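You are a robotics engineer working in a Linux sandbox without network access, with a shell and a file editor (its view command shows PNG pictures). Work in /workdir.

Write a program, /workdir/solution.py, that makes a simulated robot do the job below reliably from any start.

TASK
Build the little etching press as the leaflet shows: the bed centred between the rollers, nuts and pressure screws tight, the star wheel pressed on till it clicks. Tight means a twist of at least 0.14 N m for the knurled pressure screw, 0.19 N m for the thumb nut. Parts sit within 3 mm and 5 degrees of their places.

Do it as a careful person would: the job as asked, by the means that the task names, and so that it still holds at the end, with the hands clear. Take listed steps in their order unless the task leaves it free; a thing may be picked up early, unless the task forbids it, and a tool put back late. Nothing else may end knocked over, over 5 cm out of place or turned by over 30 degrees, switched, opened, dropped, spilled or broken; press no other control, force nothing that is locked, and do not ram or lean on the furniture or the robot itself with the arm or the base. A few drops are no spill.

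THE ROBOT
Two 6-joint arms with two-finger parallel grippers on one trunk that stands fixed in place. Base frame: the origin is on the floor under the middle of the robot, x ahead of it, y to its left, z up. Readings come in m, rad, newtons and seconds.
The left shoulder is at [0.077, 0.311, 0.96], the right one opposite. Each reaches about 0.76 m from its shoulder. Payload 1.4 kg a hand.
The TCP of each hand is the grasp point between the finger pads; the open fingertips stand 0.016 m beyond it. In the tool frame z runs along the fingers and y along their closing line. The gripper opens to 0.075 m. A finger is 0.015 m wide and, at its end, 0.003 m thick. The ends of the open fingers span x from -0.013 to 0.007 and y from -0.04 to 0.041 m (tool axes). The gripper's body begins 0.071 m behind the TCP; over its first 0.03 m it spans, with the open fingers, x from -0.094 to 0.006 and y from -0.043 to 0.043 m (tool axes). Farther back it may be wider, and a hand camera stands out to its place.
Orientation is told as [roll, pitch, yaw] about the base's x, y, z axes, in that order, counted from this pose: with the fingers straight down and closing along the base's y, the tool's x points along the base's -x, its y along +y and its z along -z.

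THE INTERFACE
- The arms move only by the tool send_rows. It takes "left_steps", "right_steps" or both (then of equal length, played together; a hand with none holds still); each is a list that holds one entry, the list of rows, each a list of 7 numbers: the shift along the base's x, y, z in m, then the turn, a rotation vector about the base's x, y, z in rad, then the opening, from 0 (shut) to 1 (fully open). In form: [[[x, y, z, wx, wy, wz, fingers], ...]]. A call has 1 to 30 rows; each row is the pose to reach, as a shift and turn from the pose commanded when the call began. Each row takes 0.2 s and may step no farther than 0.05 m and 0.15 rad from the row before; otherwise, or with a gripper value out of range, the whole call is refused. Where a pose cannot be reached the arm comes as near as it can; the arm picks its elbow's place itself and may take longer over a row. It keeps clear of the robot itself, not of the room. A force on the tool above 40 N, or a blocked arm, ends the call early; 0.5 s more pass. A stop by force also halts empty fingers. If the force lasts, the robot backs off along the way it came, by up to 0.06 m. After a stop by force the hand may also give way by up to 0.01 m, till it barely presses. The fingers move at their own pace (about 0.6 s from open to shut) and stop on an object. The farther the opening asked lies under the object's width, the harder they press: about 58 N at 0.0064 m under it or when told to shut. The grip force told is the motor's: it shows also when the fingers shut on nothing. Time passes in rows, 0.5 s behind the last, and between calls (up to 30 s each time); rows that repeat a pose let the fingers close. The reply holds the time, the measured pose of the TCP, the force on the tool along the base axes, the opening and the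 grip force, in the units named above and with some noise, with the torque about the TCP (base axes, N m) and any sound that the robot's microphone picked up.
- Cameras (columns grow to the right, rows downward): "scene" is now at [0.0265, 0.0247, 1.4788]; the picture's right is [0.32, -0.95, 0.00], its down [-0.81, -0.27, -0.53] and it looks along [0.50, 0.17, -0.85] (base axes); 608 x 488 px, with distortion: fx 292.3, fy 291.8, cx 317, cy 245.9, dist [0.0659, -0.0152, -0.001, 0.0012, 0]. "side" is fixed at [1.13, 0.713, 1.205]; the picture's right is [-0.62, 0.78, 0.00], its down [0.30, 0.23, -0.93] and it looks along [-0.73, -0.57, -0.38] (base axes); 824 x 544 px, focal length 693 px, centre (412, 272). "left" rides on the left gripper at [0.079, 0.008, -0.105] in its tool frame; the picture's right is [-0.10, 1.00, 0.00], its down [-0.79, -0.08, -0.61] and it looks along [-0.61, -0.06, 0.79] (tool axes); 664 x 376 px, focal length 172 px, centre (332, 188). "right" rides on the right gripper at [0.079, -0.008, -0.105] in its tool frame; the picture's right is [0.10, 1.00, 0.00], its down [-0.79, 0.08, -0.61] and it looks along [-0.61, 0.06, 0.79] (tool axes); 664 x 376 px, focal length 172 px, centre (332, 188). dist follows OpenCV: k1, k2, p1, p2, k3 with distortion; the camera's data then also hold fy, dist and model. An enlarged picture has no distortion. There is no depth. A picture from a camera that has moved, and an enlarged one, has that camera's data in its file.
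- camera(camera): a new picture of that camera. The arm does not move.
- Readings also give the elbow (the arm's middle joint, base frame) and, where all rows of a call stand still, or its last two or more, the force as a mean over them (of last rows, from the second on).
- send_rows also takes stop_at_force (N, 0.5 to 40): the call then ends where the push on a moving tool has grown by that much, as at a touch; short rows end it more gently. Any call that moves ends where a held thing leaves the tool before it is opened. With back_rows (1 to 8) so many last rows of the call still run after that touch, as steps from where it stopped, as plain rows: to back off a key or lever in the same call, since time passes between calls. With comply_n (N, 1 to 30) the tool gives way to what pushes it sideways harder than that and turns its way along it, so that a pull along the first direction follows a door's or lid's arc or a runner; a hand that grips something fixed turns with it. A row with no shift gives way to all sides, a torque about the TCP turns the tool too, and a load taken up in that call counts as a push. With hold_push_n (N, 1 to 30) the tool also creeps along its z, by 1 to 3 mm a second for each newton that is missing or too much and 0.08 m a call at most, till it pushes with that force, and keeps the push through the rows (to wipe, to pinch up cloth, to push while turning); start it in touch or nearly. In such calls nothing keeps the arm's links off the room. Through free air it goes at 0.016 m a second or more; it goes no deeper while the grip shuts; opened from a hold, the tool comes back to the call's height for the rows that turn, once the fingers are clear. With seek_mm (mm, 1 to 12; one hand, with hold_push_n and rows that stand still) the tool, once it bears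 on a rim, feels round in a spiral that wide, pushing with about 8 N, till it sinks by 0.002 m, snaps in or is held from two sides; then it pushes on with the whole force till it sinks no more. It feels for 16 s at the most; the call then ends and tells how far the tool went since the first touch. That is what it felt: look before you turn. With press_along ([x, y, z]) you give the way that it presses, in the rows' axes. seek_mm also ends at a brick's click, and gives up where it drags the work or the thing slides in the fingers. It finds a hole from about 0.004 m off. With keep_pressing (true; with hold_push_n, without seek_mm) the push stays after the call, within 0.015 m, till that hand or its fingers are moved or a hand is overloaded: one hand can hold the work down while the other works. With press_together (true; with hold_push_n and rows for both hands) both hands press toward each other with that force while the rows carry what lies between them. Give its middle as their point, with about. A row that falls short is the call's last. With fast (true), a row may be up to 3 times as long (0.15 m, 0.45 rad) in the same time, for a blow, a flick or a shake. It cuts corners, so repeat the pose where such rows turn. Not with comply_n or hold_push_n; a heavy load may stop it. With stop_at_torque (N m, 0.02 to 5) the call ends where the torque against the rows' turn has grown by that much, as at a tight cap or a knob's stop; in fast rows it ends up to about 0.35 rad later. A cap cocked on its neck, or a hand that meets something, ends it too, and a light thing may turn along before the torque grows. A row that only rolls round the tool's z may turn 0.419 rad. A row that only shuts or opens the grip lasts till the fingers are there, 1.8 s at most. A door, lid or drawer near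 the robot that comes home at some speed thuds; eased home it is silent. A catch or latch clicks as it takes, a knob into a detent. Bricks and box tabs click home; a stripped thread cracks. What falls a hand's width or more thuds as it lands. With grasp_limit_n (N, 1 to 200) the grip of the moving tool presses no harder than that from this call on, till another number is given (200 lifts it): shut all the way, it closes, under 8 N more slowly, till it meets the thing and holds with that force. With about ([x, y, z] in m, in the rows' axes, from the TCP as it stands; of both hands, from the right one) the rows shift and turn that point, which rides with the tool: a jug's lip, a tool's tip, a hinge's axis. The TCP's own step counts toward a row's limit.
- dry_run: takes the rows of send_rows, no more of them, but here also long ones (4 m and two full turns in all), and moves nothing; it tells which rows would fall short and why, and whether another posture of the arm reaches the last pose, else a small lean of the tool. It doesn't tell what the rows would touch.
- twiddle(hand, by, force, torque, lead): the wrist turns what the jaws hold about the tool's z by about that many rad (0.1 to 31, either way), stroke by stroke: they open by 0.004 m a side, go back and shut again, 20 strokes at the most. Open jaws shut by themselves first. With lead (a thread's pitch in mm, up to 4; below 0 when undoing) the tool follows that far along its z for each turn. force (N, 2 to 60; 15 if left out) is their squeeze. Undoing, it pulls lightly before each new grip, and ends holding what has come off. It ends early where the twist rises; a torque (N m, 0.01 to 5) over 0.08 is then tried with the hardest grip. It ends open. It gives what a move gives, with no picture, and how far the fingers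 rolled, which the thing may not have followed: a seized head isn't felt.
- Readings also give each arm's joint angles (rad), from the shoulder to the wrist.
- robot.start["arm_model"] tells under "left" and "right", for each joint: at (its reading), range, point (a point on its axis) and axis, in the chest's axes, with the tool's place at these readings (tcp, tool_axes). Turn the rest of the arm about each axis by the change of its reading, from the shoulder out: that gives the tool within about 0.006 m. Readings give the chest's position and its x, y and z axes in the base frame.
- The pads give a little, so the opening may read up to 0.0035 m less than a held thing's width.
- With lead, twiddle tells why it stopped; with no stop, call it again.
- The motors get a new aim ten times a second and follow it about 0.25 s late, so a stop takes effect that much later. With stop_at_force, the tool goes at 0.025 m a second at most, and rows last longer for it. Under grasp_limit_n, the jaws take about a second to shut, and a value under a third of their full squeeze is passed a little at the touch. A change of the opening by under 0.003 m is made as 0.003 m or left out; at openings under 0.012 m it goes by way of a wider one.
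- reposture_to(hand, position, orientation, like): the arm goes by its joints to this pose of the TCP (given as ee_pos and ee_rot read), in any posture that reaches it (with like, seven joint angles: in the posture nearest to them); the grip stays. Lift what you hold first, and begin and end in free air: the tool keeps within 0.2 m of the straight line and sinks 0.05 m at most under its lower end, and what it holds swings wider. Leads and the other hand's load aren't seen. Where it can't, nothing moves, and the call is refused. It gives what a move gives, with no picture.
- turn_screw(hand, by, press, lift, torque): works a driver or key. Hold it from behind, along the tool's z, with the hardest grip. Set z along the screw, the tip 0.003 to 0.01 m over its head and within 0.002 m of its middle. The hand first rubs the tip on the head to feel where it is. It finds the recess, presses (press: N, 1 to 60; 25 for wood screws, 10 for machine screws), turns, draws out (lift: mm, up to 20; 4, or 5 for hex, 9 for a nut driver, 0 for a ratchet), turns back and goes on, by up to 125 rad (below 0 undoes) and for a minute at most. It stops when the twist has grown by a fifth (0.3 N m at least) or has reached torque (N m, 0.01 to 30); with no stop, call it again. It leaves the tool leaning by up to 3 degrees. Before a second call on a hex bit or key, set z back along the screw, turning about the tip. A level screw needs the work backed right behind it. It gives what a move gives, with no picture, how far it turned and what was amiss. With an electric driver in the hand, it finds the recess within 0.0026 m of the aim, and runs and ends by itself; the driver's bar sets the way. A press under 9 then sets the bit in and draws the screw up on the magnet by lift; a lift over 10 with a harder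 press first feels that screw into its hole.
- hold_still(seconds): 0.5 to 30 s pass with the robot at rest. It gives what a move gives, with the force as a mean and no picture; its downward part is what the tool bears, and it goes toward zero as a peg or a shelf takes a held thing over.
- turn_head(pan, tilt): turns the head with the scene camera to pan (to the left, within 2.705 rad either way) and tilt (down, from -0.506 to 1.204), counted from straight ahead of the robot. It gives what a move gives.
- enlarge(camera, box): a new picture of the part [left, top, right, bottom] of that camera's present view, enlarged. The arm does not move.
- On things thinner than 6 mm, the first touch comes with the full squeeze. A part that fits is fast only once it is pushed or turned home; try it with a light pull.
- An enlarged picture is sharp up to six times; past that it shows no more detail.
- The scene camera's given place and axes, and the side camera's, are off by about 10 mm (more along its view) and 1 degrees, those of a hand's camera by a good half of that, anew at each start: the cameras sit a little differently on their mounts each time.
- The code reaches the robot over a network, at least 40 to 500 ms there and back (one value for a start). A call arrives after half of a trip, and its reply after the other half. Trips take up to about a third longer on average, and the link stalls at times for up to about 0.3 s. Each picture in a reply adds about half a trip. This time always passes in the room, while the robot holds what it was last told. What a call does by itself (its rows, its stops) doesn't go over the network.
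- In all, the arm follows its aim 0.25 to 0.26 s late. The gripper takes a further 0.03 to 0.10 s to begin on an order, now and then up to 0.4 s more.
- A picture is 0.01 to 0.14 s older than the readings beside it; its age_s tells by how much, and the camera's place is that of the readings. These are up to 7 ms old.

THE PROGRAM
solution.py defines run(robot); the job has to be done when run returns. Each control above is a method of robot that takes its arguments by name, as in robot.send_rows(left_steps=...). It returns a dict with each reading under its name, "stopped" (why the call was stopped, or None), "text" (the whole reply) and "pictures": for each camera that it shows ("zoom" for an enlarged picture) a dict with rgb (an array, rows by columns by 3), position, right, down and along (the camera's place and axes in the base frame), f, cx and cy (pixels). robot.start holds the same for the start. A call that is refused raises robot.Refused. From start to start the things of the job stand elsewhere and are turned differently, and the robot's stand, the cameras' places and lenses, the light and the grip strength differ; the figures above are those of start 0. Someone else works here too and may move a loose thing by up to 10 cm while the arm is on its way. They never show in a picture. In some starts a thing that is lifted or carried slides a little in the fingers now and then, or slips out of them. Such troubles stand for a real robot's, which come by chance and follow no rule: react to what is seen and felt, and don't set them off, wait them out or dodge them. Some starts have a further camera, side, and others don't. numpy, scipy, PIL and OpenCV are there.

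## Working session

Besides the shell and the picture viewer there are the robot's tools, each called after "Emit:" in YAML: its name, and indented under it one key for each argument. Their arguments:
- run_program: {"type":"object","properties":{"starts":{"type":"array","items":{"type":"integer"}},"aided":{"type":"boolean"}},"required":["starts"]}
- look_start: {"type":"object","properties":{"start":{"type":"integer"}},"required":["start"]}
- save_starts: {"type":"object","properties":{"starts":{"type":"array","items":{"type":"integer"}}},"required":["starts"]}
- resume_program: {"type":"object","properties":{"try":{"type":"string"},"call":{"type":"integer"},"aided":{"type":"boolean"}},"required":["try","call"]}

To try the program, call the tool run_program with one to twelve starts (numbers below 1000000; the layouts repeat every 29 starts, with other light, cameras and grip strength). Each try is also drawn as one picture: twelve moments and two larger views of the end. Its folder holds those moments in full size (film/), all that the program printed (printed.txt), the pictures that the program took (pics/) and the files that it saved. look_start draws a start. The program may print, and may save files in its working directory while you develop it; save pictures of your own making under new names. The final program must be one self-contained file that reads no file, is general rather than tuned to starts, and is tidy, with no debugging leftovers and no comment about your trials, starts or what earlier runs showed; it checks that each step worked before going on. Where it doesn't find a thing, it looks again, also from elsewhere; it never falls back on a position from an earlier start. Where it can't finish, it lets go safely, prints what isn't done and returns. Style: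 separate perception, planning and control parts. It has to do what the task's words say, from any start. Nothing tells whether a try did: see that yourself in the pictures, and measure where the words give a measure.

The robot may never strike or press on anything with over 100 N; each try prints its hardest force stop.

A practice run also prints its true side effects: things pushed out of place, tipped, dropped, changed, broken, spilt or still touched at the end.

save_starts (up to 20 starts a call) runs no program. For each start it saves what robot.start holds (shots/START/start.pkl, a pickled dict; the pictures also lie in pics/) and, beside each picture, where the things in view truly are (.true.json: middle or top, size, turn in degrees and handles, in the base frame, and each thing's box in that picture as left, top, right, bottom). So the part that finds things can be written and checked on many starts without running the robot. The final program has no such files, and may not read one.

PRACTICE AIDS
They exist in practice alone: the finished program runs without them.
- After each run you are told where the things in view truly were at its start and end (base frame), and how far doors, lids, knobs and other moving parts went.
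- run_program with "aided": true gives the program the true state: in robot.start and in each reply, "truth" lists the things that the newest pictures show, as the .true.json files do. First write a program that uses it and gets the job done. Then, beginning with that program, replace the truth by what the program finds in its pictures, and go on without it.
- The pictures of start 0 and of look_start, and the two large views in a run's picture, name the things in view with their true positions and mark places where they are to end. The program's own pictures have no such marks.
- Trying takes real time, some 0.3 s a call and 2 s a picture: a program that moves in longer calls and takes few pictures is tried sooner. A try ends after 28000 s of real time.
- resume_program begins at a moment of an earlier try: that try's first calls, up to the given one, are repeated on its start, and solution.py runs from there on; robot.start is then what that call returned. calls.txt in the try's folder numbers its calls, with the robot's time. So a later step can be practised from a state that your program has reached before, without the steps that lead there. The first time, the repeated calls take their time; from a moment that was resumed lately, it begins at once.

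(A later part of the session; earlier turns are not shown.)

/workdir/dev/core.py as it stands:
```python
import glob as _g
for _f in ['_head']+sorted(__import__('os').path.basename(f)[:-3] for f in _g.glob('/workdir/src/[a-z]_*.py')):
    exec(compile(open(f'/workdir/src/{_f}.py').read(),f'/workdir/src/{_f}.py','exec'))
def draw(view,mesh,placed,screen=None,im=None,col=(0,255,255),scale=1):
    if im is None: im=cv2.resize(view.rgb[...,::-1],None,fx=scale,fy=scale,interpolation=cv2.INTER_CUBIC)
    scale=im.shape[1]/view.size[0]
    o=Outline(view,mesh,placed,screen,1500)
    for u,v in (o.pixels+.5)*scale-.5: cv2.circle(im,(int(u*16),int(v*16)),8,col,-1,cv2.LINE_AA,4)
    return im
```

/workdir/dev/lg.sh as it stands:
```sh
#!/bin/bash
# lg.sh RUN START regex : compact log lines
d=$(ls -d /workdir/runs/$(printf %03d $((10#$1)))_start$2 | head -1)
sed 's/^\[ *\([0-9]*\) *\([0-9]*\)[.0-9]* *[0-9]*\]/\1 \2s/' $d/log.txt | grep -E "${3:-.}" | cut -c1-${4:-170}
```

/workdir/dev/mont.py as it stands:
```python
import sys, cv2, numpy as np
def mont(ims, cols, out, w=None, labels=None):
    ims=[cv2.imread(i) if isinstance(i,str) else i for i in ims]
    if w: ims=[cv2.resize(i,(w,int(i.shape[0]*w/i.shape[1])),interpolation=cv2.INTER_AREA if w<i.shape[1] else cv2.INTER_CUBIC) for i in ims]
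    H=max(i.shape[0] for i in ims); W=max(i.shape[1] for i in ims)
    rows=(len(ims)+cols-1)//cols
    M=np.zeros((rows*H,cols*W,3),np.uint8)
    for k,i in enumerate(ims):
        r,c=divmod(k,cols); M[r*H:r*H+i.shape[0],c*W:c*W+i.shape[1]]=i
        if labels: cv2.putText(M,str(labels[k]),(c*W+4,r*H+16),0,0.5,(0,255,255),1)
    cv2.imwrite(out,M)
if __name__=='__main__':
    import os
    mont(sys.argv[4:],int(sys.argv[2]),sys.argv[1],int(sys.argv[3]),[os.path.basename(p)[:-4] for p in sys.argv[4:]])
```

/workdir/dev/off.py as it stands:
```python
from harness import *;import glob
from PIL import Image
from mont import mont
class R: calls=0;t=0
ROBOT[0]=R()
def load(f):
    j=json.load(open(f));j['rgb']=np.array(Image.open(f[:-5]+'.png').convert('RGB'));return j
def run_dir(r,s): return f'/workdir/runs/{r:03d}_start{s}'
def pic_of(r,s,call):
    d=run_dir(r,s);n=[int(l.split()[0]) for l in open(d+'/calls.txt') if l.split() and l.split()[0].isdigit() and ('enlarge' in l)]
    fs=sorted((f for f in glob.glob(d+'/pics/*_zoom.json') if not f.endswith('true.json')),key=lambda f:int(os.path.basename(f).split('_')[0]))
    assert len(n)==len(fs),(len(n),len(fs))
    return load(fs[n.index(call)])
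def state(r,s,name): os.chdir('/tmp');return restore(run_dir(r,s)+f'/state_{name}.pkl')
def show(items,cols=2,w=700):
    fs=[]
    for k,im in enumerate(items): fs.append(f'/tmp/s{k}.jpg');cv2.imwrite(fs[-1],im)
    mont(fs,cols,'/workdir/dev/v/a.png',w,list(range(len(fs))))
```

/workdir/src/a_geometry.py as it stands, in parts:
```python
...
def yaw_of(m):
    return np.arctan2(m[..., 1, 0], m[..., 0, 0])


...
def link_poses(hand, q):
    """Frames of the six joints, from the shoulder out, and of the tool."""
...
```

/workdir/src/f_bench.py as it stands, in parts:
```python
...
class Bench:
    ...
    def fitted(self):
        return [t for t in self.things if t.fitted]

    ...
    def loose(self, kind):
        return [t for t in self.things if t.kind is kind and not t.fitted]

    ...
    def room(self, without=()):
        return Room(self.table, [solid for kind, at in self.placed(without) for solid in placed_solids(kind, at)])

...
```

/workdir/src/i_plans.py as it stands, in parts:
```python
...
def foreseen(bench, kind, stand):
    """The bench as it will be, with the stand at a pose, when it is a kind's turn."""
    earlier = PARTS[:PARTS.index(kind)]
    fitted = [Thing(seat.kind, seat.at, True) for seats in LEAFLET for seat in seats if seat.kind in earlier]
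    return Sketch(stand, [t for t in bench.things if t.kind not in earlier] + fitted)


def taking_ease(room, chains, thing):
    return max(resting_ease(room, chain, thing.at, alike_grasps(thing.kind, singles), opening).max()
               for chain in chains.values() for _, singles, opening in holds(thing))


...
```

View /workdir/dev/v/a.png

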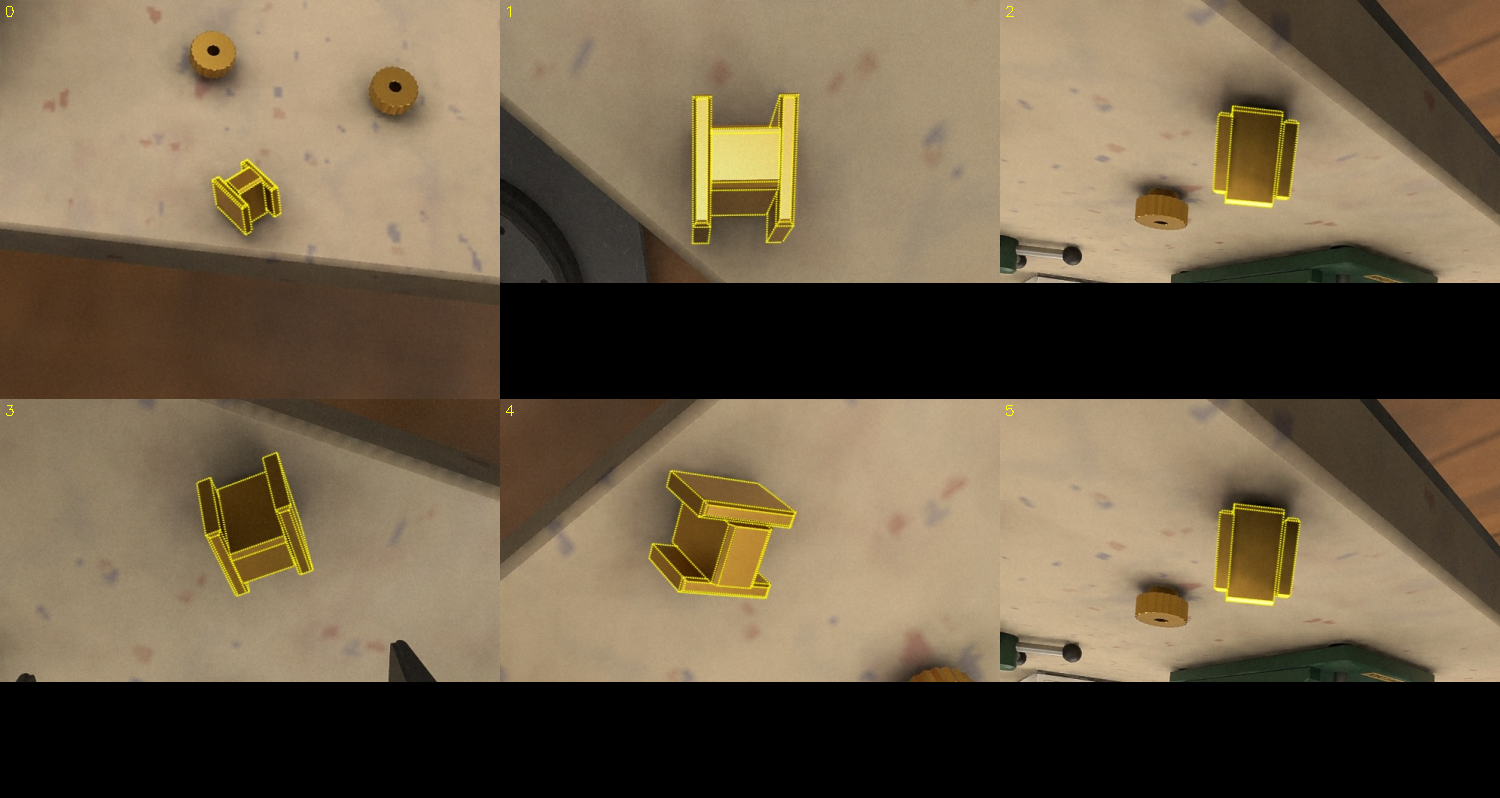

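Emit:
run_program:
  starts: [5,8,13,20,23,2]
  aided: true

```text
start 5: the program ran to its end; ended at 538 s after 354 calls; force stops 0; side effects: none; picture: runs/042_start5/film.png
truly, at the start (base frame, m): press stand middle [0.544, 0.152, 0.825], turned -88.0 degrees; long drive roller middle [0.451, 0.44, 0.765], turned 15.0 degrees; short pressure roller middle [0.526, 0.459, 0.765], turned 176.0 degrees; press bed middle [0.542, 0.292, 0.751], turned -88.0 degrees; bearing block middle [0.378, -0.008, 0.754], turned 40.0 degrees; bridge middle [0.358, 0.377, 0.748], turned 18.0 degrees; bearing block middle [0.683, -0.039, 0.754], turned -37.0 degrees; bridge middle [0.686, 0.204, 0.748], turned 1.0 degrees; knurled pressure screw middle [0.713, -0.156, 0.768], turned -69.0 degrees; thumb nut middle [0.404, -0.098, 0.747], turned -101.0 degrees; thumb nut middle [0.559, -0.17, 0.747], turned -74.0 degrees; knurled pressure screw middle [0.734, -0.212, 0.768], turned -69.0 degrees; thumb nut middle [0.544, -0.257, 0.747], turned -67.0 degrees; thumb nut middle [0.601, -0.258, 0.747], turned -67.0 degrees; star wheel middle [0.55, -0.038, 0.754], turned -159.0 degrees; roller cradle middle [0.488, 0.456, 0.747], turned -85.0 degrees
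truly, at the end (base frame, m): press stand middle [0.544, 0.152, 0.825], turned -88.0 degrees; long drive roller middle [0.543, 0.163, 0.854], turned 2.0 degrees; short pressure roller middle [0.544, 0.152, 0.812], turned 2.0 degrees; press bed middle [0.544, 0.153, 0.841], turned -88.0 degrees; bearing block middle [0.542, 0.211, 0.874], turned 92.0 degrees; bridge middle [0.542, 0.211, 0.898], turned 91.0 degrees; bearing block middle [0.546, 0.093, 0.874], turned -88.0 degrees; bridge middle [0.686, 0.204, 0.748], turned 1.0 degrees; knurled pressure screw middle [0.713, -0.156, 0.768], turned -69.0 degrees; thumb nut middle [0.404, -0.098, 0.747], turned -101.0 degrees; thumb nut middle [0.559, -0.17, 0.747], turned -74.0 degrees; knurled pressure screw middle [0.734, -0.212, 0.768], turned -69.0 degrees; thumb nut middle [0.544, -0.257, 0.747], turned -67.0 degrees; thumb nut middle [0.601, -0.258, 0.747], turned -67.0 degrees; star wheel middle [0.55, -0.038, 0.754], turned -159.0 degrees; roller cradle middle [0.488, 0.456, 0.747], turned -85.0 degrees
trouble: no hand can bring a bridge to its place
trouble: no hand can bring a bridge to its place

start 8: the program ran to its end; ended at 1973 s after 1081 calls; force stops 0; side effects: none; picture: runs/042_start8/film.png
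truly, at the start (base frame, m): press stand middle [0.5, -0.031, 0.825], turned -92.0 degrees; long drive roller middle [0.375, 0.349, 0.765], turned -20.0 degrees; short pressure roller middle [0.446, 0.322, 0.765], turned 141.0 degrees; press bed middle [0.447, 0.137, 0.751], turned -97.0 degrees; bearing block middle [0.337, 0.014, 0.754], turned 77.0 degrees; bridge middle [0.564, 0.447, 0.748], turned -25.0 degrees; bearing block middle [0.328, -0.225, 0.754], turned -1.0 degrees; bridge middle [0.632, 0.16, 0.748], turned -154.0 degrees; knurled pressure screw middle [0.548, -0.365, 0.768], turned -77.0 degrees; thumb nut middle [0.391, -0.338, 0.747], turned 110.0 degrees; thumb nut middle [0.441, -0.328, 0.747], turned -96.0 degrees; knurled pressure screw middle [0.562, -0.423, 0.768], turned -77.0 degrees; thumb nut middle [0.448, -0.448, 0.747], turned -58.0 degrees; thumb nut middle [0.355, -0.395, 0.747], turned -98.0 degrees; star wheel middle [0.491, -0.204, 0.754], turned -46.0 degrees; roller cradle middle [0.413, 0.341, 0.747], turned -120.0 degrees
truly, at the end (base frame, m): press stand middle [0.499, -0.032, 0.825], turned -92.0 degrees; long drive roller middle [0.499, -0.042, 0.812], turned 178.0 degrees; short pressure roller middle [0.5, -0.032, 0.854], turned -2.0 degrees; press bed middle [0.5, -0.031, 0.841], turned -92.0 degrees; bearing block middle [0.502, 0.028, 0.874], turned 88.0 degrees; bridge middle [0.501, 0.027, 0.898], turned -92.0 degrees; bearing block middle [0.498, -0.09, 0.874], turned -92.0 degrees; bridge middle [0.498, -0.091, 0.898], turned -92.0 degrees; knurled pressure screw middle [0.498, -0.091, 0.914], turned -21.0 degrees; thumb nut middle [0.453, -0.089, 0.909], turned 120.0 degrees; thumb nut middle [0.546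, 0.026, 0.909], turned -82.0 degrees; knurled pressure screw middle [0.501, 0.027, 0.914], turned -4.0 degrees; thumb nut middle [0.458, 0.029, 0.909], turned -55.0 degrees; thumb nut middle [0.541, -0.092, 0.909], turned -91.0 degrees; star wheel middle [0.496, -0.115, 0.812], turned 178.0 degrees; roller cradle middle [0.413, 0.341, 0.747], turned -120.0 degrees
the press is built

start 13: the program ran to its end; ended at 1619 s after 1081 calls; force stops 0; side effects: mp screw1 is still touched; picture: runs/042_start13/film.png
truly, at the start (base frame, m): press stand middle [0.619, 0.142, 0.825], turned -96.0 degrees; long drive roller middle [0.427, 0.456, 0.765], turned 48.0 degrees; short pressure roller middle [0.48, 0.511, 0.765], turned -152.0 degrees; press bed middle [0.492, 0.306, 0.751], turned -95.0 degrees; bearing block middle [0.419, 0.088, 0.754], turned 30.0 degrees; bridge middle [0.682, 0.534, 0.748], turned 78.0 degrees; bearing block middle [0.35, 0.111, 0.754], turned -119.0 degrees; bridge middle [0.703, 0.327, 0.748], turned -2.0 degrees; knurled pressure screw middle [0.67, -0.199, 0.768], turned -58.0 degrees; thumb nut middle [0.427, -0.046, 0.747], turned -72.0 degrees; thumb nut middle [0.379, -0.169, 0.747], turned -10.0 degrees; knurled pressure screw middle [0.701, -0.25, 0.768], turned -58.0 degrees; thumb nut middle [0.47, -0.279, 0.747], turned -107.0 degrees; thumb nut middle [0.391, -0.218, 0.747], turned -80.0 degrees; star wheel middle [0.552, -0.042, 0.754], turned -41.0 degrees; roller cradle middle [0.45, 0.488, 0.747], turned -53.0 degrees
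truly, at the end (base frame, m): press stand middle [0.619, 0.142, 0.825], turned -96.0 degrees; long drive roller middle [0.618, 0.13, 0.812], turned -6.0 degrees; short pressure roller middle [0.619, 0.142, 0.854], turned -6.0 degrees; press bed middle [0.619, 0.143, 0.841], turned -96.0 degrees; bearing block middle [0.625, 0.2, 0.874], turned 84.0 degrees; bridge middle [0.626, 0.201, 0.898], turned 85.0 degrees; bearing block middle [0.613, 0.083, 0.874], turned -96.0 degrees; bridge middle [0.613, 0.083, 0.898], turned -96.0 degrees; knurled pressure screw middle [0.595, 0.082, 0.921], turned 41.0 degrees; thumb nut middle [0.657, 0.079, 0.909], turned -26.0 degrees; thumb nut middle [0.669, 0.196, 0.909], turned 30.0 degrees; knurled pressure screw middle [0.606, 0.092, 0.932], turned -23.0 degrees; thumb nut middle [0.569, 0.088, 0.909], turned -96.0 degrees; thumb nut middle [0.581, 0.205, 0.909], turned -19.0 degrees; star wheel middle [0.552, -0.042, 0.754], turned -41.0 degrees; leaflet middle [0.873, 0.101, 0.873], turned -94.0 degrees
trouble: the pressure screw is not where it was
trouble: the pressure screw has slid in the fingers

start 20: the program ran to its end; ended at 576 s after 329 calls; force stops 0; side effects: none; picture: runs/042_start20/film.png
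truly, at the start (base frame, m): press stand middle [0.421, 0.146, 0.825], turned -89.0 degrees; long drive roller middle [0.29, 0.453, 0.765], turned -2.0 degrees; short pressure roller middle [0.367, 0.448, 0.765], turned 158.0 degrees; press bed middle [0.404, 0.3, 0.751], turned -89.0 degrees; bearing block middle [0.693, -0.208, 0.754], turned 144.0 degrees; bridge middle [0.592, 0.6, 0.748], turned -162.0 degrees; bearing block middle [0.539, -0.086, 0.754], turned 90.0 degrees; bridge middle [0.604, 0.182, 0.748], turned 66.0 degrees; knurled pressure screw middle [0.457, -0.206, 0.768], turned -79.0 degrees; thumb nut middle [0.263, -0.11, 0.747], turned -99.0 degrees; thumb nut middle [0.372, -0.165, 0.747], turned 73.0 degrees; knurled pressure screw middle [0.469, -0.264, 0.768], turned -79.0 degrees; thumb nut middle [0.309, -0.25, 0.747], turned -116.0 degrees; thumb nut middle [0.273, -0.196, 0.747], turned -108.0 degrees; star wheel middle [0.395, -0.043, 0.754], turned -54.0 degrees; roller cradle middle [0.33, 0.457, 0.747], turned -103.0 degrees
truly, at the end (base frame, m): press stand middle [0.421, 0.146, 0.825], turned -89.0 degrees; long drive roller middle [0.42, 0.159, 0.854], turned -179.0 degrees; short pressure roller middle [0.422, 0.146, 0.812], turned 1.0 degrees; press bed middle [0.422, 0.146, 0.841], turned 91.0 degrees; bearing block middle [0.331, -0.004, 0.751], turned -34.0 degrees; bridge middle [0.592, 0.6, 0.748], turned -162.0 degrees; bearing block middle [0.423, 0.087, 0.874], turned 91.0 degrees; bridge middle [0.604, 0.182, 0.748], turned 66.0 degrees; knurled pressure screw middle [0.457, -0.206, 0.768], turned -79.0 degrees; thumb nut middle [0.263, -0.11, 0.747], turned -99.0 degrees; thumb nut middle [0.372, -0.165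, 0.747], turned 73.0 degrees; knurled pressure screw middle [0.469, -0.264, 0.768], turned -79.0 degrees; thumb nut middle [0.309, -0.25, 0.747], turned -116.0 degrees; thumb nut middle [0.273, -0.196, 0.747], turned -108.0 degrees; star wheel middle [0.395, -0.043, 0.754], turned -54.0 degrees; screw holder middle [0.463, -0.235, 0.75], turned -79.0 degrees
trouble: the long drive roller does not lie as it seemed to
trouble: the bearing block did not stay where it was put
trouble: the fingers missed the bearing block

start 23: the program ran to its end; ended at 1840 s after 1116 calls; force stops 0; side effects: none; picture: runs/042_start23/film.png
truly, at the start (base frame, m): press stand middle [0.52, 0.131, 0.825], turned -88.0 degrees; long drive roller middle [0.427, 0.497, 0.765], turned 10.0 degrees; short pressure roller middle [0.503, 0.508, 0.765], turned 171.0 degrees; press bed middle [0.604, 0.311, 0.751], turned -88.0 degrees; bearing block middle [0.384, 0.0, 0.754], turned -39.0 degrees; bridge middle [0.621, 0.613, 0.748], turned 41.0 degrees; bearing block middle [0.514, 0.025, 0.754], turned -96.0 degrees; bridge middle [0.611, 0.449, 0.748], turned -97.0 degrees; knurled pressure screw middle [0.605, -0.223, 0.768], turned -101.0 degrees; thumb nut middle [0.438, -0.064, 0.747], turned 168.0 degrees; thumb nut middle [0.427, -0.165, 0.747], turned -54.0 degrees; knurled pressure screw middle [0.594, -0.282, 0.768], turned -101.0 degrees; thumb nut middle [0.443, -0.279, 0.747], turned -123.0 degrees; thumb nut middle [0.509, -0.258, 0.747], turned -108.0 degrees; star wheel middle [0.635, -0.09, 0.754], turned -62.0 degrees; roller cradle middle [0.465, 0.508, 0.747], turned -90.0 degrees
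truly, at the end (base frame, m): press stand middle [0.52, 0.131, 0.825], turned -88.0 degrees; long drive roller middle [0.52, 0.121, 0.812], turned 2.0 degrees; short pressure roller middle [0.52, 0.131, 0.854], turned 2.0 degrees; press bed middle [0.52, 0.132, 0.841], turned -88.0 degrees; bearing block middle [0.518, 0.19, 0.874], turned -88.0 degrees; bridge middle [0.521, 0.073, 0.898], turned 92.0 degrees; bearing block middle [0.522, 0.073, 0.874], turned -88.0 degrees; bridge middle [0.519, 0.19, 0.898], turned -87.0 degrees; knurled pressure screw middle [0.519, 0.19, 0.914], turned -29.0 degrees; thumb nut middle [0.562, 0.192, 0.909], turned -152.0 degrees; thumb nut middle [0.566, 0.074, 0.909], turned -1.0 degrees; knurled pressure screw middle [0.521, 0.073, 0.914], turned -46.0 degrees; thumb nut middle [0.478, 0.071, 0.909], turned -116.0 degrees; thumb nut middle [0.474, 0.189, 0.909], turned -89.0 degrees; star wheel middle [0.522, 0.047, 0.812], turned -178.0 degrees; roller cradle middle [0.464, 0.508, 0.747], turned -90.0 degrees
trouble: the thumb nut is not where it was
the press is built

start 2: the program ran to its end; ended at 1822 s after 1040 calls; force stops 0; side effects: none; picture: runs/042_start2/film.png
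truly, at the start (base frame, m): press stand middle [0.508, 0.079, 0.825], turned -81.0 degrees; long drive roller middle [0.481, 0.413, 0.765], turned 29.0 degrees; short pressure roller middle [0.549, 0.449, 0.765], turned -171.0 degrees; press bed middle [0.466, 0.244, 0.751], turned -95.0 degrees; bearing block middle [0.311, 0.165, 0.754], turned -104.0 degrees; bridge middle [0.629, 0.345, 0.748], turned -7.0 degrees; bearing block middle [0.339, 0.013, 0.754], turned 121.0 degrees; bridge middle [0.664, 0.225, 0.748], turned 45.0 degrees; knurled pressure screw middle [0.674, -0.113, 0.768], turned -128.0 degrees; thumb nut middle [0.381, -0.197, 0.747], turned 84.0 degrees; thumb nut middle [0.362, -0.082, 0.747], turned -114.0 degrees; knurled pressure screw middle [0.636, -0.16, 0.768], turned -128.0 degrees; thumb nut middle [0.327, -0.312, 0.747], turned -91.0 degrees; thumb nut middle [0.479, -0.323, 0.747], turned -57.0 degrees; star wheel middle [0.479, -0.101, 0.754], turned -174.0 degrees; roller cradle middle [0.513, 0.437, 0.747], turned -72.0 degrees
truly, at the end (base frame, m): press stand middle [0.508, 0.075, 0.825], turned -83.0 degrees; long drive roller middle [0.509, 0.065, 0.812], turned 7.0 degrees; short pressure roller middle [0.507, 0.077, 0.854], turned 7.0 degrees; press bed middle [0.506, 0.076, 0.841], turned -83.0 degrees; bearing block middle [0.5, 0.134, 0.874], turned -83.0 degrees; bridge middle [0.515, 0.016, 0.898], turned -83.0 degrees; bearing block middle [0.515, 0.017, 0.874], turned 97.0 degrees; bridge middle [0.5, 0.134, 0.898], turned 98.0 degrees; knurled pressure screw middle [0.515, 0.016, 0.914], turned -93.0 degrees; thumb nut middle [0.559, 0.022, 0.909], turned 130.0 degrees; thumb nut middle [0.544, 0.139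, 0.909], turned -53.0 degrees; knurled pressure screw middle [0.5, 0.134, 0.914], turned -102.0 degrees; thumb nut middle [0.472, 0.011, 0.909], turned -27.0 degrees; thumb nut middle [0.457, 0.128, 0.909], turned -25.0 degrees; star wheel middle [0.518, -0.008, 0.812], turned -173.0 degrees; roller cradle middle [0.513, 0.437, 0.747], turned -71.0 degrees
trouble: the bearing block is not where it was
the press is built
```

```bash
cd /workdir/dev; ./lg.sh 42 5 'roller' | head -30; echo; ./lg.sh 42 20 'roller' | head -40
```

```text
53 63s lying 29 scene long drive roller r0 0.47 e8 f1722 [444.1, 452.7, 766.0] 2.7
53 63s lying 30 scene short pressure roller r0 0.79 e112 f1722 [445.5, 452.4, 766.9] 4.9
53 63s ADDED short pressure roller [445.47, 452.38, 766.91] [0.0, 0.0, 0.0] 0.793
55 63s lying 32 scene long drive roller r0 0.74 e99 f1727 [521.7, 459.1, 766.1] -175.3
55 63s lying 33 scene short pressure roller r0 0.84 e123 f1727 [521.7, 459.3, 766.0] 4.8
65 63s lying 48 scene long drive roller r0 0.73 e97 f1727 [521.7, 459.1, 766.1] -175.3
65 63s lying 49 scene short pressure roller r0 0.84 e123 f1727 [521.6, 459.1, 766.2] 4.8
66 63s MISSING long drive roller [0.45, 0.45, 0.76]
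66 63s   short pressure roller [-78.4, -6.9, -0.0] 0.6
66 63s MISSING roller cradle [0.49, 0.46, 0.74]
74 100s lying 51 left long drive roller r0 0.74 e45 f346 [445.1, 453.0, 766.6] 4.7
74 100s lying 52 left long drive roller r0 0.76 e21 f346 [445.1, 454.8, 762.1] 4.4
74 100s lying 53 left long drive roller r0 0.47 e5 f346 [517.6, 462.5, 760.0] -169.1
79 119s lying 54 right long drive roller r0 0.55 e9 f354 [768.0, 170.7, 766.9] -172.3
80 119s lying 55 right long drive roller r0 0.47 e4 f820 [768.1, 168.3, 767.0] -171.4
80 119s lying 56 right short pressure roller r0 0.48 e6 f820 [767.6, 168.3, 767.2] 9.0
80 119s lying 57 right long drive roller r0 0.46 e3 f820 [767.1, 167.8, 767.8] -171.1
80 119s lying 58 right long drive roller r0 0.46 e2 f820 [778.0, 174.0, 759.3] -177.9
80 119s lying 59 right short pressure roller r0 0.48 e6 f820 [767.7, 168.2, 767.4] 8.6
80 119s lying 60 right long drive roller r0 0.58 e12 f354 [777.8, 176.1, 759.8] -174.0
81 119s lying 61 right long drive roller r0 0.45 e1 f840 [768.1, 168.5, 766.8] -171.1
81 119s lying 62 right long drive roller r0 0.46 e3 f840 [768.2, 168.5, 766.7] -171.2
81 119s lying 63 right long drive roller r0 0.46 e3 f840 [774.8, 175.6, 760.2] -171.6
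81 119s lying 64 right short pressure roller r0 0.46 e2 f840 [768.2, 171.1, 766.5] 8.8
81 119s lying 65 right short pressure roller r0 0.45 e0 f840 [774.7, 175.3, 760.4] 8.1
94 169s lying 66 right long drive roller r0 0.66 e35 f599 [452.0, 454.0, 768.3] 3.7
94 169s lying 67 right long drive roller r0 0.61 e51 f599 [525.7, 457.5, 769.5] 5.5
95 169s lying 68 right long drive roller r0 0.69 e119 f962 [524.9, 456.9, 768.1] -176.4
95 169s lying 69 right short pressure roller r0 0.58 e57 f962 [530.5, 459.1, 765.7] 1.4
95 169s lying 70 right long drive roller r0 0.68 e112 f962 [525.8, 457.3, 767.7] -176.8

53 71s lying 29 scene short pressure roller r0 0.74 e86 f1378 [295.0, 462.1, 765.1] 166.9
53 71s ADDED short pressure roller [295.04, 462.11, 765.08] [0.0, 0.0, 0.0] 0.741
55 71s lying 31 scene long drive roller r0 0.75 e87 f1368 [369.0, 444.7, 765.7] 166.6
55 71s lying 32 scene short pressure roller r0 0.85 e98 f1368 [368.9, 444.5, 766.1] 166.6
65 71s lying 44 scene long drive roller r0 0.73 e83 f1371 [369.0, 444.6, 765.8] -13.4
65 71s lying 45 scene short pressure roller r0 0.85 e106 f1371 [369.0, 444.7, 765.7] 166.7
66 71s MISSING long drive roller [0.29, 0.46, 0.76]
66 71s   short pressure roller [-73.6, 17.3, -1.3] 0.5
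66 71s MISSING roller cradle [0.33, 0.46, 0.74]
96 186s lying 47 left long drive roller r0 0.73 e42 f339 [367.5, 446.0, 764.6] 167.0
97 186s lying 48 left long drive roller r0 0.68 e108 f559 [367.2, 444.7, 767.0] 166.5
97 186s lying 49 left short pressure roller r0 0.78 e139 f559 [367.2, 444.8, 767.0] 166.5
97 186s lying 50 left long drive roller r0 0.73 e42 f339 [369.1, 448.5, 759.5] 167.1
98 186s lying 51 left long drive roller r0 0.63 e84 f570 [367.2, 444.7, 767.0] -13.5
98 186s lying 52 left short pressure roller r0 0.78 e143 f570 [367.2, 444.7, 767.1] 166.5
101 197s lying 53 right long drive roller r0 0.82 e33 f342 [292.6, 466.3, 765.0] -13.0
101 197s lying 54 right long drive roller r0 0.74 e40 f342 [367.2, 447.8, 765.3] 166.7
102 197s lying 55 right short pressure roller r0 0.48 e15 f1000 [364.8, 447.6, 765.8] 169.3
102 197s lying 56 right long drive roller r0 0.45 e2 f1000 [368.7, 452.4, 759.6] 168.2
102 197s lying 57 right short pressure roller r0 0.47 e7 f1000 [365.3, 448.2, 765.0] 169.2
102 197s lying 58 right long drive roller r0 0.53 e11 f342 [299.0, 430.4, 758.2] -103.3
102 197s lying 59 right long drive roller r0 0.74 e40 f342 [369.3, 451.9, 760.1] 166.6
103 197s lying 60 right long drive roller r0 0.73 e149 f1017 [366.7, 446.9, 766.5] -13.3
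103 197s lying 61 right short pressure roller r0 0.46 e2 f1017 [365.1, 447.9, 765.5] 169.2
103 197s ADDED long drive roller [366.74, 446.88, 766.49] [0.0, 0.0, 0.0] 0.729
103 197s TRANSFER long drive roller left 1.305  [0.42, 0.48] tilt 15.000
106 222s lying 62 left long drive roller r0 0.63 e58 f282 [368.1, 444.9, 767.9] -13.4
106 222s lying 63 left long drive roller r0 0.75 e90 f282 [368.1, 445.1, 767.6] 166.6
106 222s lying 64 left long drive roller r0 0.52 e19 f282 [367.4, 447.8, 758.2] 168.7
106 222s MISHAP the long drive roller does not lie as it seemed to
115 229s lying 67 scene roller cradle r0 0.78 e139 f1374 [332.0, 453.5, 740.0] -13.2
115 229s TRANSFER long drive roller left 1.108  None tilt 25.000
117 235s lying 68 left long drive roller r0 0.74 e94 f288 [368.4, 444.7, 767.3] 166.6
119 237s close 69 left long drive roller 0.76 n350 f307 [0.7, -0.9, 0.2, -3.4, -0.2, 3.5]
123 242s close 70 left long drive roller 0.71 n376 f317 [-0.4, 0.1, 0.2, -4.4, 0.3, -1.1]
127 248s close 71 left long drive roller 0.78 n375 f316 [0.0, -0.0, 0.2, -7.5, -0.1, -9.8]
131 256s close 73 left long drive roller 0.71 n317 f269 [0.0, 0.2, 0.3, -0.5, 0.2, -7.1]
137 264s close 75 left long drive roller 0.69 n332 f282 [0.1, 0.0, 0.2, -3.3, -0.5, -6.4]
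148 282s close 78 left long drive roller 0.79 n171 f320 [0.5, -0.1, 0.5, -0.1, -1.5, 1.5]
148 282s DONE long drive roller [0.0, 0.0]
```

```bash
cd /workdir/dev; ./lg.sh 42 5 'MISHAP|TRANSFER|HEMMED|DONE|slid|ABORT' | tail -22; echo; ./lg.sh 41 5 'MISHAP|TRANSFER|HEMMED|DONE|slid|ABORT' | head -22; echo; ./lg.sh 42 20 '.' | awk '$1>=236' | grep -v "lying" | tail -50
```

```text
95 169s TRANSFER long drive roller left 1.108  None tilt 26.031
127 226s DONE long drive roller [0.0, 0.0]
127 226s TRANSFER bed left 1.077  None tilt 5.000
162 276s DONE bed [0.0, 0.0]
162 276s TRANSFER short pressure roller left 1.110  None tilt 20.000
193 321s DONE short pressure roller [0.0, 0.0]
193 321s TRANSFER bearing block left 0.680  None tilt 15.000
222 359s DONE bearing block [0.0, 59.0]
222 359s TRANSFER bearing block right 0.415  None tilt 50.000
302 469s DONE bearing block [0.0, -59.0]
302 469s TRANSFER bridge left 1.097  None tilt 30.000
341 523s DONE bridge [0.0, 59.0]
341 523s MISHAP no hand can bring a bridge to its place
349 533s MISHAP no hand can bring a bridge to its place
354 533s MISHAP no hand can bring a bridge to its place
354 533s ABORT

66 64s HEMMED bridge [0.68, 0.19]
70 84s slide 6.500 [3.1, 67.1, 48.7] [-2.0, 6.1, 1.2]
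71 85s slide 8.000 [2.5, 66.8, 48.8] [-2.2, 7.3, 0.9]
72 87s slide 9.500 [1.5, 65.9, 48.7] [-0.9, 9.9, 0.9]
73 88s slide 11.000 [1.4, 65.4, 49.4] [0.1, 10.7, -1.0]
74 90s slide 12.500 [2.6, 64.8, 47.7] [-2.6, 12.4, 0.7]
75 91s slide 14.000 [3.5, 64.2, 50.0] [-1.5, 13.1, 1.1]
76 92s slide 15.500 [1.1, 61.6, 48.4] [-0.1, 13.4, 0.2]
77 94s slide 15.500 [-2.9, 54.6, 47.1] [-0.8, 13.9, -0.4]
78 95s slide 14.500 [-2.3, 45.2, 48.2] [1.0, 14.0, -1.1]
79 97s slide 13.500 [-4.1, 34.0, 49.4] [1.4, 12.2, -1.6]
88 104s slid -0.020 [-0.2, -30.5, 0.0, 0.0, 0.0, 16.6]
88 104s TRANSFER bridge left 0.492 makeshift [0.36, 0.2] tilt 50.000
108 138s MISHAP the bridge did not stay where it was put
123 166s slide 6.500 [-2.6, -64.7, 48.4] [-4.2, -10.1, 3.0]
124 167s slide 8.000 [-3.0, -63.9, 48.8] [-3.7, -11.6, 1.9]
125 169s slide 9.500 [-3.3, -63.4, 48.8] [-5.2, -14.2, 3.7]
126 170s slide 11.000 [-3.1, -62.2, 49.1] [-5.3, -15.6, 3.8]
127 171s slide 12.500 [-3.5, -61.3, 49.2] [-4.7, -15.5, 3.3]
128 173s slide 12.500 [-3.6, -55.5, 50.0] [-2.5, -13.3, 2.7]
129 174s slide 12.500 [-3.4, -50.4, 50.3] [-1.8, -14.8, 3.0]
130 176s slide 14.000 [-3.6, -49.6, 50.2] [-4.1, -17.9, 3.9]

245 444s   -> [0.6, 1.4, -0.5, -1.4, -15.4, 18.9]
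246 444s close 108 right bearing block 0.74 n405 f582 [0.4, -0.3, -0.0, -10.5, 1.6, -2.7]
246 444s close 109 right  0.87 n478 f582 [-1.0, 1.2, 0.8, -0.8, -0.5, 2.8]
246 444s line [1.8, 0.1, -1.3, -0.7, -13.4, 18.2]
249 448s   -> [0.5, 1.0, -1.2, 27.5, -6.7, -10.2]
250 450s dip [-1.0, -1.2, 17.7, 2.4, 9.3, -9.9] [0.4, -0.5, -0.5]
251 452s lower 0.011 [-1.5, 0.2, 9.2, 1.7, 2.7, 0.6] [0.2, -0.6, 0.4]
252 453s lower 0.003 [0.5, -1.6, 2.7, 1.1, 2.7, -3.2] [-0.6, -0.2, 0.5]
253 455s press 0 [-1.4, 0.4, 0.2, -0.1, 3.0, 2.3] [-0.3, -1.5, 1.0]
257 459s track 110 right 0.72 n622 f172 innov [-0.5, 0.5, 1.1, -0.3, -1.7, -0.3] resid [-0.2, 0.3, 0.9, -0.2, -1.3, 0.4]
258 459s close 111 right bearing block 0.76 n268 f585 [-0.1, 0.1, 0.3, -3.1, -1.1, 1.1]
258 459s seated [-0.1, 0.1, 0.3, -3.1, -1.1, 1.1]
258 459s DONE bearing block [0.0, -59.0]
258 459s SNAPSHOT 4 call 258
258 459s TRANSFER bearing block right 0.458  [0.3, -0.04] tilt 50.000
261 469s take 0.022 [-6.1, -4.0, -3.3, 11.0, -9.1, -11.2] [-3.0, 1.1, 0.6]
262 469s close 113 right bearing block 0.80 n555 f628 [-1.5, -3.1, 0.3, -9.0, -5.7, -5.4]
267 477s take 0.000 [-0.7, -1.2, -1.3, -7.0, -11.5, -0.3] [1.2, 0.3, -0.1]
268 477s close 114 right bearing block 0.74 n546 f735 [0.0, 0.0, 1.4, -9.7, -2.4, 2.5]
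269 478s take 0.000 [-0.5, -0.3, 0.4, -7.6, -13.4, 3.2] [1.7, 0.8, 0.2]
270 480s width 0.022 [-0.2, 1.1, -0.4]
271 482s lifted [4.9, 1.9, 2.4, -8.4, 9.7, 12.3] [-0.3, 0.2, -1.8] [0.02, 0.02, 0.0] [0.26, 15.23, -16.15, 17.4, 0.08, 1.99]
272 482s close 115 right bearing block 0.74 n537 f724 [1.6, -0.2, 0.5, -15.1, -19.5, 3.4]
275 490s down [-17.5, -1.3, 5.9, 11.3, -29.5, 22.2] [0.1, -0.3, 1.3]
279 495s MISHAP the bearing block did not stay where it was put
279 495s SNAPSHOT mishap279 call 279
283 503s track 117 scene 0.74 n488 f1117 innov [-0.3, -0.2, 0.1, -0.1, 0.0, 1.8] resid [-0.0, -0.0, -0.0, -0.0, 0.0, 0.0]
288 503s ADDED bearing block [320.07, 3.71, 751.61] [90.0, 0.0, 0.0] 0.754
289 503s righting 50
289 503s TRANSFER bearing block right 0.403 makeshift [0.29, -0.04] tilt 75.000
292 518s take 0.022 [-2.8, -18.0, -15.7, 5.2, -36.7, 21.2] [0.4, -0.4, 0.7]
293 518s close 126 right bearing block 0.84 n605 f771 [0.2, 0.2, 0.4, -4.8, -0.8, -6.9]
298 526s take 0.000 [-7.4, -22.0, -21.6, 18.3, -36.3, 12.0] [-0.1, -0.3, 0.1]
299 526s close 127 right bearing block 0.81 n599 f719 [-0.1, 0.7, 0.2, -2.6, 2.7, -6.5]
304 534s take 0.000 [-7.7, -22.6, -22.1, 22.0, -32.5, 7.6] [0.7, 0.8, 0.8]
305 536s width 0.000 [-2.0, -1.2, 0.2]
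305 536s MISHAP the fingers missed the bearing block
305 536s SNAPSHOT mishap305 call 305
309 546s track 128 scene 0.74 n489 f1117 innov [0.1, -0.3, 0.1, -0.1, -0.1, 1.4] resid [0.0, -0.1, 0.0, -0.1, -0.0, -0.0]
313 546s righting 78
313 546s TRANSFER bearing block right 0.420 makeshift [0.3, -0.04] tilt 45.000
316 558s take 0.022 [-11.5, -17.6, -8.4, -4.3, -22.6, 8.5] [0.1, -0.3, 0.8]
317 558s close 131 right bearing block 0.81 n764 f686 [-0.1, 0.3, 0.6, -2.8, -0.7, -4.7]
322 566s take 0.000 [-21.7, -26.6, -19.1, -8.5, -32.2, -15.1] [-0.6, -0.7, 0.9]
323 566s close 132 right bearing block 0.82 n791 f713 [-0.2, 0.1, 2.0, -1.0, -5.0, -6.8]
328 574s take 0.000 [-22.9, -26.4, -18.8, -5.0, -27.2, -19.6] [0.2, 0.7, 0.8]
329 575s width 0.000 [-1.0, -1.0, 0.5]
329 575s MISHAP the fingers missed the bearing block
329 575s SNAPSHOT mishap329 call 329
329 575s ABORT
```

```bash
cd /workdir/dev; awk '$1>=272 && $1<=329' ../runs/042_start20/moves.txt | cut -c1-200 | sed -n '1,6p;9,16p;24,34p'; grep -c TEXT ../runs/042_start20/log.txt; sed -n '273,276p;291,293p' ../runs/042_start20/calls.txt
```

```text
273 r 15 1 q   946   196  2619  -555  1889   328 | step   955 -1124  2065 -1164  1001  1010 | err   -23    18   -36    21    -7    -6 | bias     3    -5     9    -4     3     4
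274 r 6 1 q   947   331  2637  -733  1893   332 | step    24   157    57  -217     7     6 | err   -22   -22   -40    39    -2    -3 | bias     7    -0    13    -8     4     5
275 r 9 0 q   949   378  2639  -789  1900   335 | step    22    77    41   -95     2     3 | err   -20   -31   -38    39     4     0 | bias     7    -0    13    -8     4     5
276 r 1 0 q   937   376  2604  -784  1899   332 | step     0     0     0     0     0     0 | err   -12    -2   -35     5    -1    -3 | bias     7    -0    13    -8     4     5
277 r 2 0 q   925   376  2564  -782  1896   329 | step     0     0     0     0     0     0 | err   -12     0   -41     2    -3    -3 | bias     7    -0    13    -8     4     5
278 r 6 1 q   911   210  2473  -579  1897   327 | step    -1  -174   -30   203    -1    -0 | err   -13     8   -61    -0     1    -2 | bias     7    -3    17    -8     4     5
282 r 20 1 q  -853   -81  1642  1224  1615   146 | step -1830  -202  -638  1667  -318  -291 | err    85   -23   -38    13    37   110 | bias     5    -1    19   -10     2     4
290 r 29 1 q   825   637  1622   763  1279 -1329 | step  1704   694    92  -544  -293 -1480 | err   -26    23  -111    82   -44     4 | bias     7    -3    20   -12     4     3
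292 r 7 1 q   832   663  1662   695  1287 -1327 | step    35     7   148  -151    44     6 | err   -28    19  -107    83   -37    -4 | bias    11    -7    20   -16     8     4
294 r 7 1 q   833   697  1674   636  1288 -1325 | step    27    30   125  -150    37     4 | err   -26     4  -113    91   -36    -1 | bias    15    -9    20   -20    12     5
295 r 2 1 q   833   697  1661   640  1286 -1327 | step    20     0    99   -67    25     0 | err   -20     1  -112    71   -26    -2 | bias    19    -9    20   -20    17     5
296 r 2 1 q   837   696  1657   638  1288 -1326 | step    20     0   110   -67    25     0 | err   -15    -1  -114    65   -24     1 | bias    20    -9    20   -20    20     5
297 r 2 1 q   837   696  1664   641  1290 -1328 | step    16     0   115   -65    25     0 | err   -16    -1  -107    68   -23    -2 | bias    20    -9    20   -20    20     5
298 r 2 1 q   838   695  1673   636  1290 -1326 | step    16     0   109   -71    23     0 | err   -15    -1  -100    65   -22     2 | bias    20    -9    20   -20    20     5
307 r 6 0 q   821   725  1233  1047  1248 -1340 | step    -0   -39   -59    98    -0    -0 | err    -8    41  -166    94   -22    -5 | bias    20    -9    20   -20    20     4
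308 r 29 1 q  -833   -81  1642  1212  1640   146 | step -1759  -783   447   164   331  1376 | err   106   -22   -37     1    61   109 | bias    18    -7    20   -20    18     2
314 r 29 1 q   627   683  1665   768   768 -1566 | step  1461   731   144  -542  -847 -1720 | err    -2    32  -121    98   -25     9 | bias    18    -9    20   -20    20     1
316 r 6 1 q   629   727  1679   710   770 -1574 | step     4    11   134  -154    25    -8 | err    -2    32  -119    96   -22     1 | bias    19   -13    20   -20    20     1
318 r 7 1 q   627   764  1683   656   760 -1573 | step     1    21   130  -160    22    -1 | err    -2    16  -126   106   -33     2 | bias    19   -17    20   -20    20     0
319 r 2 1 q   624   767  1644   691   763 -1592 | step     0     0    92   -52    28   -21 | err    -3     3  -130    87   -25     1 | bias    19   -17    20   -20    20    -0
320 r 2 1 q   624   769  1644   713   761 -1609 | step     0     0   124   -72    20   -16 | err     0     2  -125    93   -21    -1 | bias    19   -17    20   -20    20    -0
321 r 2 1 q   623   770  1633   719   761 -1608 | step     0     0   122   -90    22     0 | err    -2     1  -132    96   -22     1 | bias    19   -17    20   -20    20    -0
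322 r 2 1 q   623   774  1629   725   761 -1609 | step     0     0   130   -93    18     0 | err     1     3  -135    99   -18    -1 | bias    19   -17    20   -20    20    -0
324 r 6 1 q   623   758  1687   654   762 -1576 | step     0   -28   184  -176    32    34 | err    -1    12  -126   105   -31    -0 | bias    19   -20    20   -20    20    -0
325 r 2 1 q   622   761  1656   684   765 -1592 | step     0     0    96   -56    31   -17 | err    -1     3  -127    86   -27     0 | bias    19   -20    20   -20    20    -0
1
273 486.6 s send_rows
274 488.4 s send_rows
275 490.9 s send_rows
276 491.9 s send_rows
291 516.1 s enlarge
292 518.8 s send_rows
293 519.0 s enlarge
```

```bash
cd /workdir/dev; cat > t13.py <<'E'
from off import *
import harness;harness.log=print;core.log=print
for name in ('room','mishap354'):
    b=state(42,5,name);w=b.worker;bench=w.bench
    later=foreseen(bench,BRIDGE,b.home)
    for t in bench.loose(BRIDGE):
        print(t.at[:3,3],yaw_of(t.at)/DEG,t.rest.turn,'free',taking_ease(later.room([t,STAND]+later.fitted()),w.chains,t),'hem',taking_ease(later.room([t]),w.chains,t))
E
python t13.py; ./lg.sh 42 5 'bridge' | head
```

```text
[0.35232054 0.37657435 0.74232254] 108.2022071018002 [0. 0. 0.] free 1.0 hem 1.0
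[0.67639852 0.18549975 0.75857569] 90.93798627300765 [3.12413936 0.         0.        ] free 0.0 hem 0.0
[0.67639852 0.18549975 0.75857569] 90.93798627300765 [3.12413936 0.         0.        ] free 0.0 hem 0.0
52 63s lying 28 scene bridge r0 0.84 e157 f1724 [352.3, 376.6, 742.3] 108.2
52 63s ADDED bridge [352.32, 376.57, 742.32] [0.0, 0.0, 0.0] 0.837
64 63s lying 44 scene bridge r0 0.68 e37 f1727 [679.9, 185.1, 742.4] 90.9
64 63s lying 45 scene bridge r0 0.68 e37 f1727 [679.4, 185.9, 742.9] 90.9
64 63s lying 46 scene bridge r90 0.64 e19 f1727 [666.4, 181.1, 756.5] 90.7
64 63s lying 47 scene bridge r179 0.77 e44 f1727 [676.4, 185.5, 758.6] 90.9
64 63s ADDED bridge [676.4, 185.5, 758.58] [179.0, 0.0, 0.0] 0.772
66 63s   bridge [-2.6, -1.9, 0.4] 0.9
66 63s   bridge [-4.0, -15.9, 0.6] 0.7
302 469s TRANSFER bridge left 1.097  None tilt 30.000
```

```bash
cd /workdir/dev; cat > t13.py <<'E'
from off import *
import harness;harness.log=print;core.log=print
b=state(42,20,'mishap279');w=b.worker;bench=w.bench
a=w.arms['right'];print(a.reply['text']);print([k for k in a.reply])
for q in ([.946,.196,2.619,-.555,1.889,.328],[.911,.210,2.473,-.579,1.897,.327]):
    print([m[:3,3].round(3).tolist() for m in link_poses('right',np.array(q))])
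print(w.eyes.robot)
E
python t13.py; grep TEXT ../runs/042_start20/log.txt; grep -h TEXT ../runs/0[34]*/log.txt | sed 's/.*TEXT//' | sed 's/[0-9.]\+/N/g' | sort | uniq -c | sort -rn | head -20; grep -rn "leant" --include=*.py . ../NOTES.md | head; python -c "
import pickle;d=pickle.load(open('/workdir/shots/0/start.pkl','rb'));print(d.keys());print(d['arm_model'].keys())"
```

```text
time_s: 495.2
left_ee_pos: [0.2173, 0.5185, 1.0301]
left_ee_rot: [0.042, -0.253, 0.962]
left_contact_force: [1.1, 0.8, 0.2]
left_moment: [-0.02, 0.0, -0.04]
left_gripper_width: 0.0444
left_grasp_force: 0.1
left_joint angles: [-0.922, -0.058, 0.0, 1.667, 1.279, 1.621, 0.038]
left_elbow: [0.063, 0.304, 1.224]
right_ee_pos: [0.3485, 0.0071, 0.8693]
right_ee_rot: [0.25, -1.051, 0.251]
right_contact_force: [0.1, 0.0, -0.9]
right_moment: [-0.01, 0.01, 0.02]
right_gripper_width: 0.0312
right_grasp_force: 0.0
right_joint angles: [0.911, 0.209, 0.0, 2.473, -0.579, 1.895, 0.326]
right_elbow: [0.1058, -0.241, 1.218]
right joints allow a turn about the tool's z of: [1.745, -2.443]
chest position: [-0.0, -0.0, 0.9601]
chest axes: [[1.0, 0.0, 0.0], [0.0, 1.0, 0.0], [0.0, 0.0, 1.0]]
head pan, tilt: [0.098, 1.0]
['stopped', 'text', 'time_s', 'left_ee_pos', 'left_ee_rot', 'left_contact_force', 'left_moment', 'left_gripper_width', 'left_grasp_force', 'left_joint angles', 'left_elbow', 'right_ee_pos', 'right_ee_rot', 'right_contact_force', 'right_moment', 'right_gripper_width', 'right_grasp_force', 'right_joint angles', 'right_elbow', "right joints allow a turn about the tool's z of", 'chest position', 'chest axes', 'head pan, tilt', 'truth', 'pictures']
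[[0.06, -0.3, 0.96], [0.072, -0.284, 0.96], [0.102, -0.242, 1.219], [0.181, -0.132, 1.006], [0.214, -0.086, 0.959], [0.214, -0.086, 0.959], [0.303, -0.028, 0.824]]
[[0.06, -0.3, 0.96], [0.072, -0.284, 0.96], [0.106, -0.241, 1.218], [0.205, -0.113, 1.025], [0.245, -0.062, 0.987], [0.245, -0.062, 0.987], [0.349, 0.007, 0.869]]
<off.R object at 0x7fa4cc761550>
[   4    8.3    5] TEXT taken
   1005  stops so far: N, the hardest at N N
     34  taken
     19  the left forearm leant on something, up to N N
     16  
     10  heard: snap
      5  stops so far: N
      4  the right tool went since the first touch: [-N, -N, -N]
      3  the left tool went since the first touch: [N, N, -N]
      3  the left tool went since the first touch: [-N, N, -N]
      3  heard: thud
      2  the left tool went since the first touch: [N, -N, N]
      1  the right tool went since the first touch: [N, N, N]
      1  the right tool went since the first touch: [N, N, -N]
      1  the left tool went since the first touch: [N, N, N]
      1  the left tool went since the first touch: [N, -N, -N]
      1  heard: thud, thud
dict_keys(['stopped', 'text', 'time_s', 'left_ee_pos', 'left_ee_rot', 'left_contact_force', 'left_moment', 'left_gripper_width', 'left_grasp_force', 'left_joint angles', 'left_elbow', 'right_ee_pos', 'right_ee_rot', 'right_contact_force', 'right_moment', 'right_gripper_width', 'right_grasp_force', 'right_joint angles', 'right_elbow', 'chest position', 'chest axes', 'head pan, tilt', 'pictures', 'arm_model'])
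dict_keys(['left', 'right'])
```

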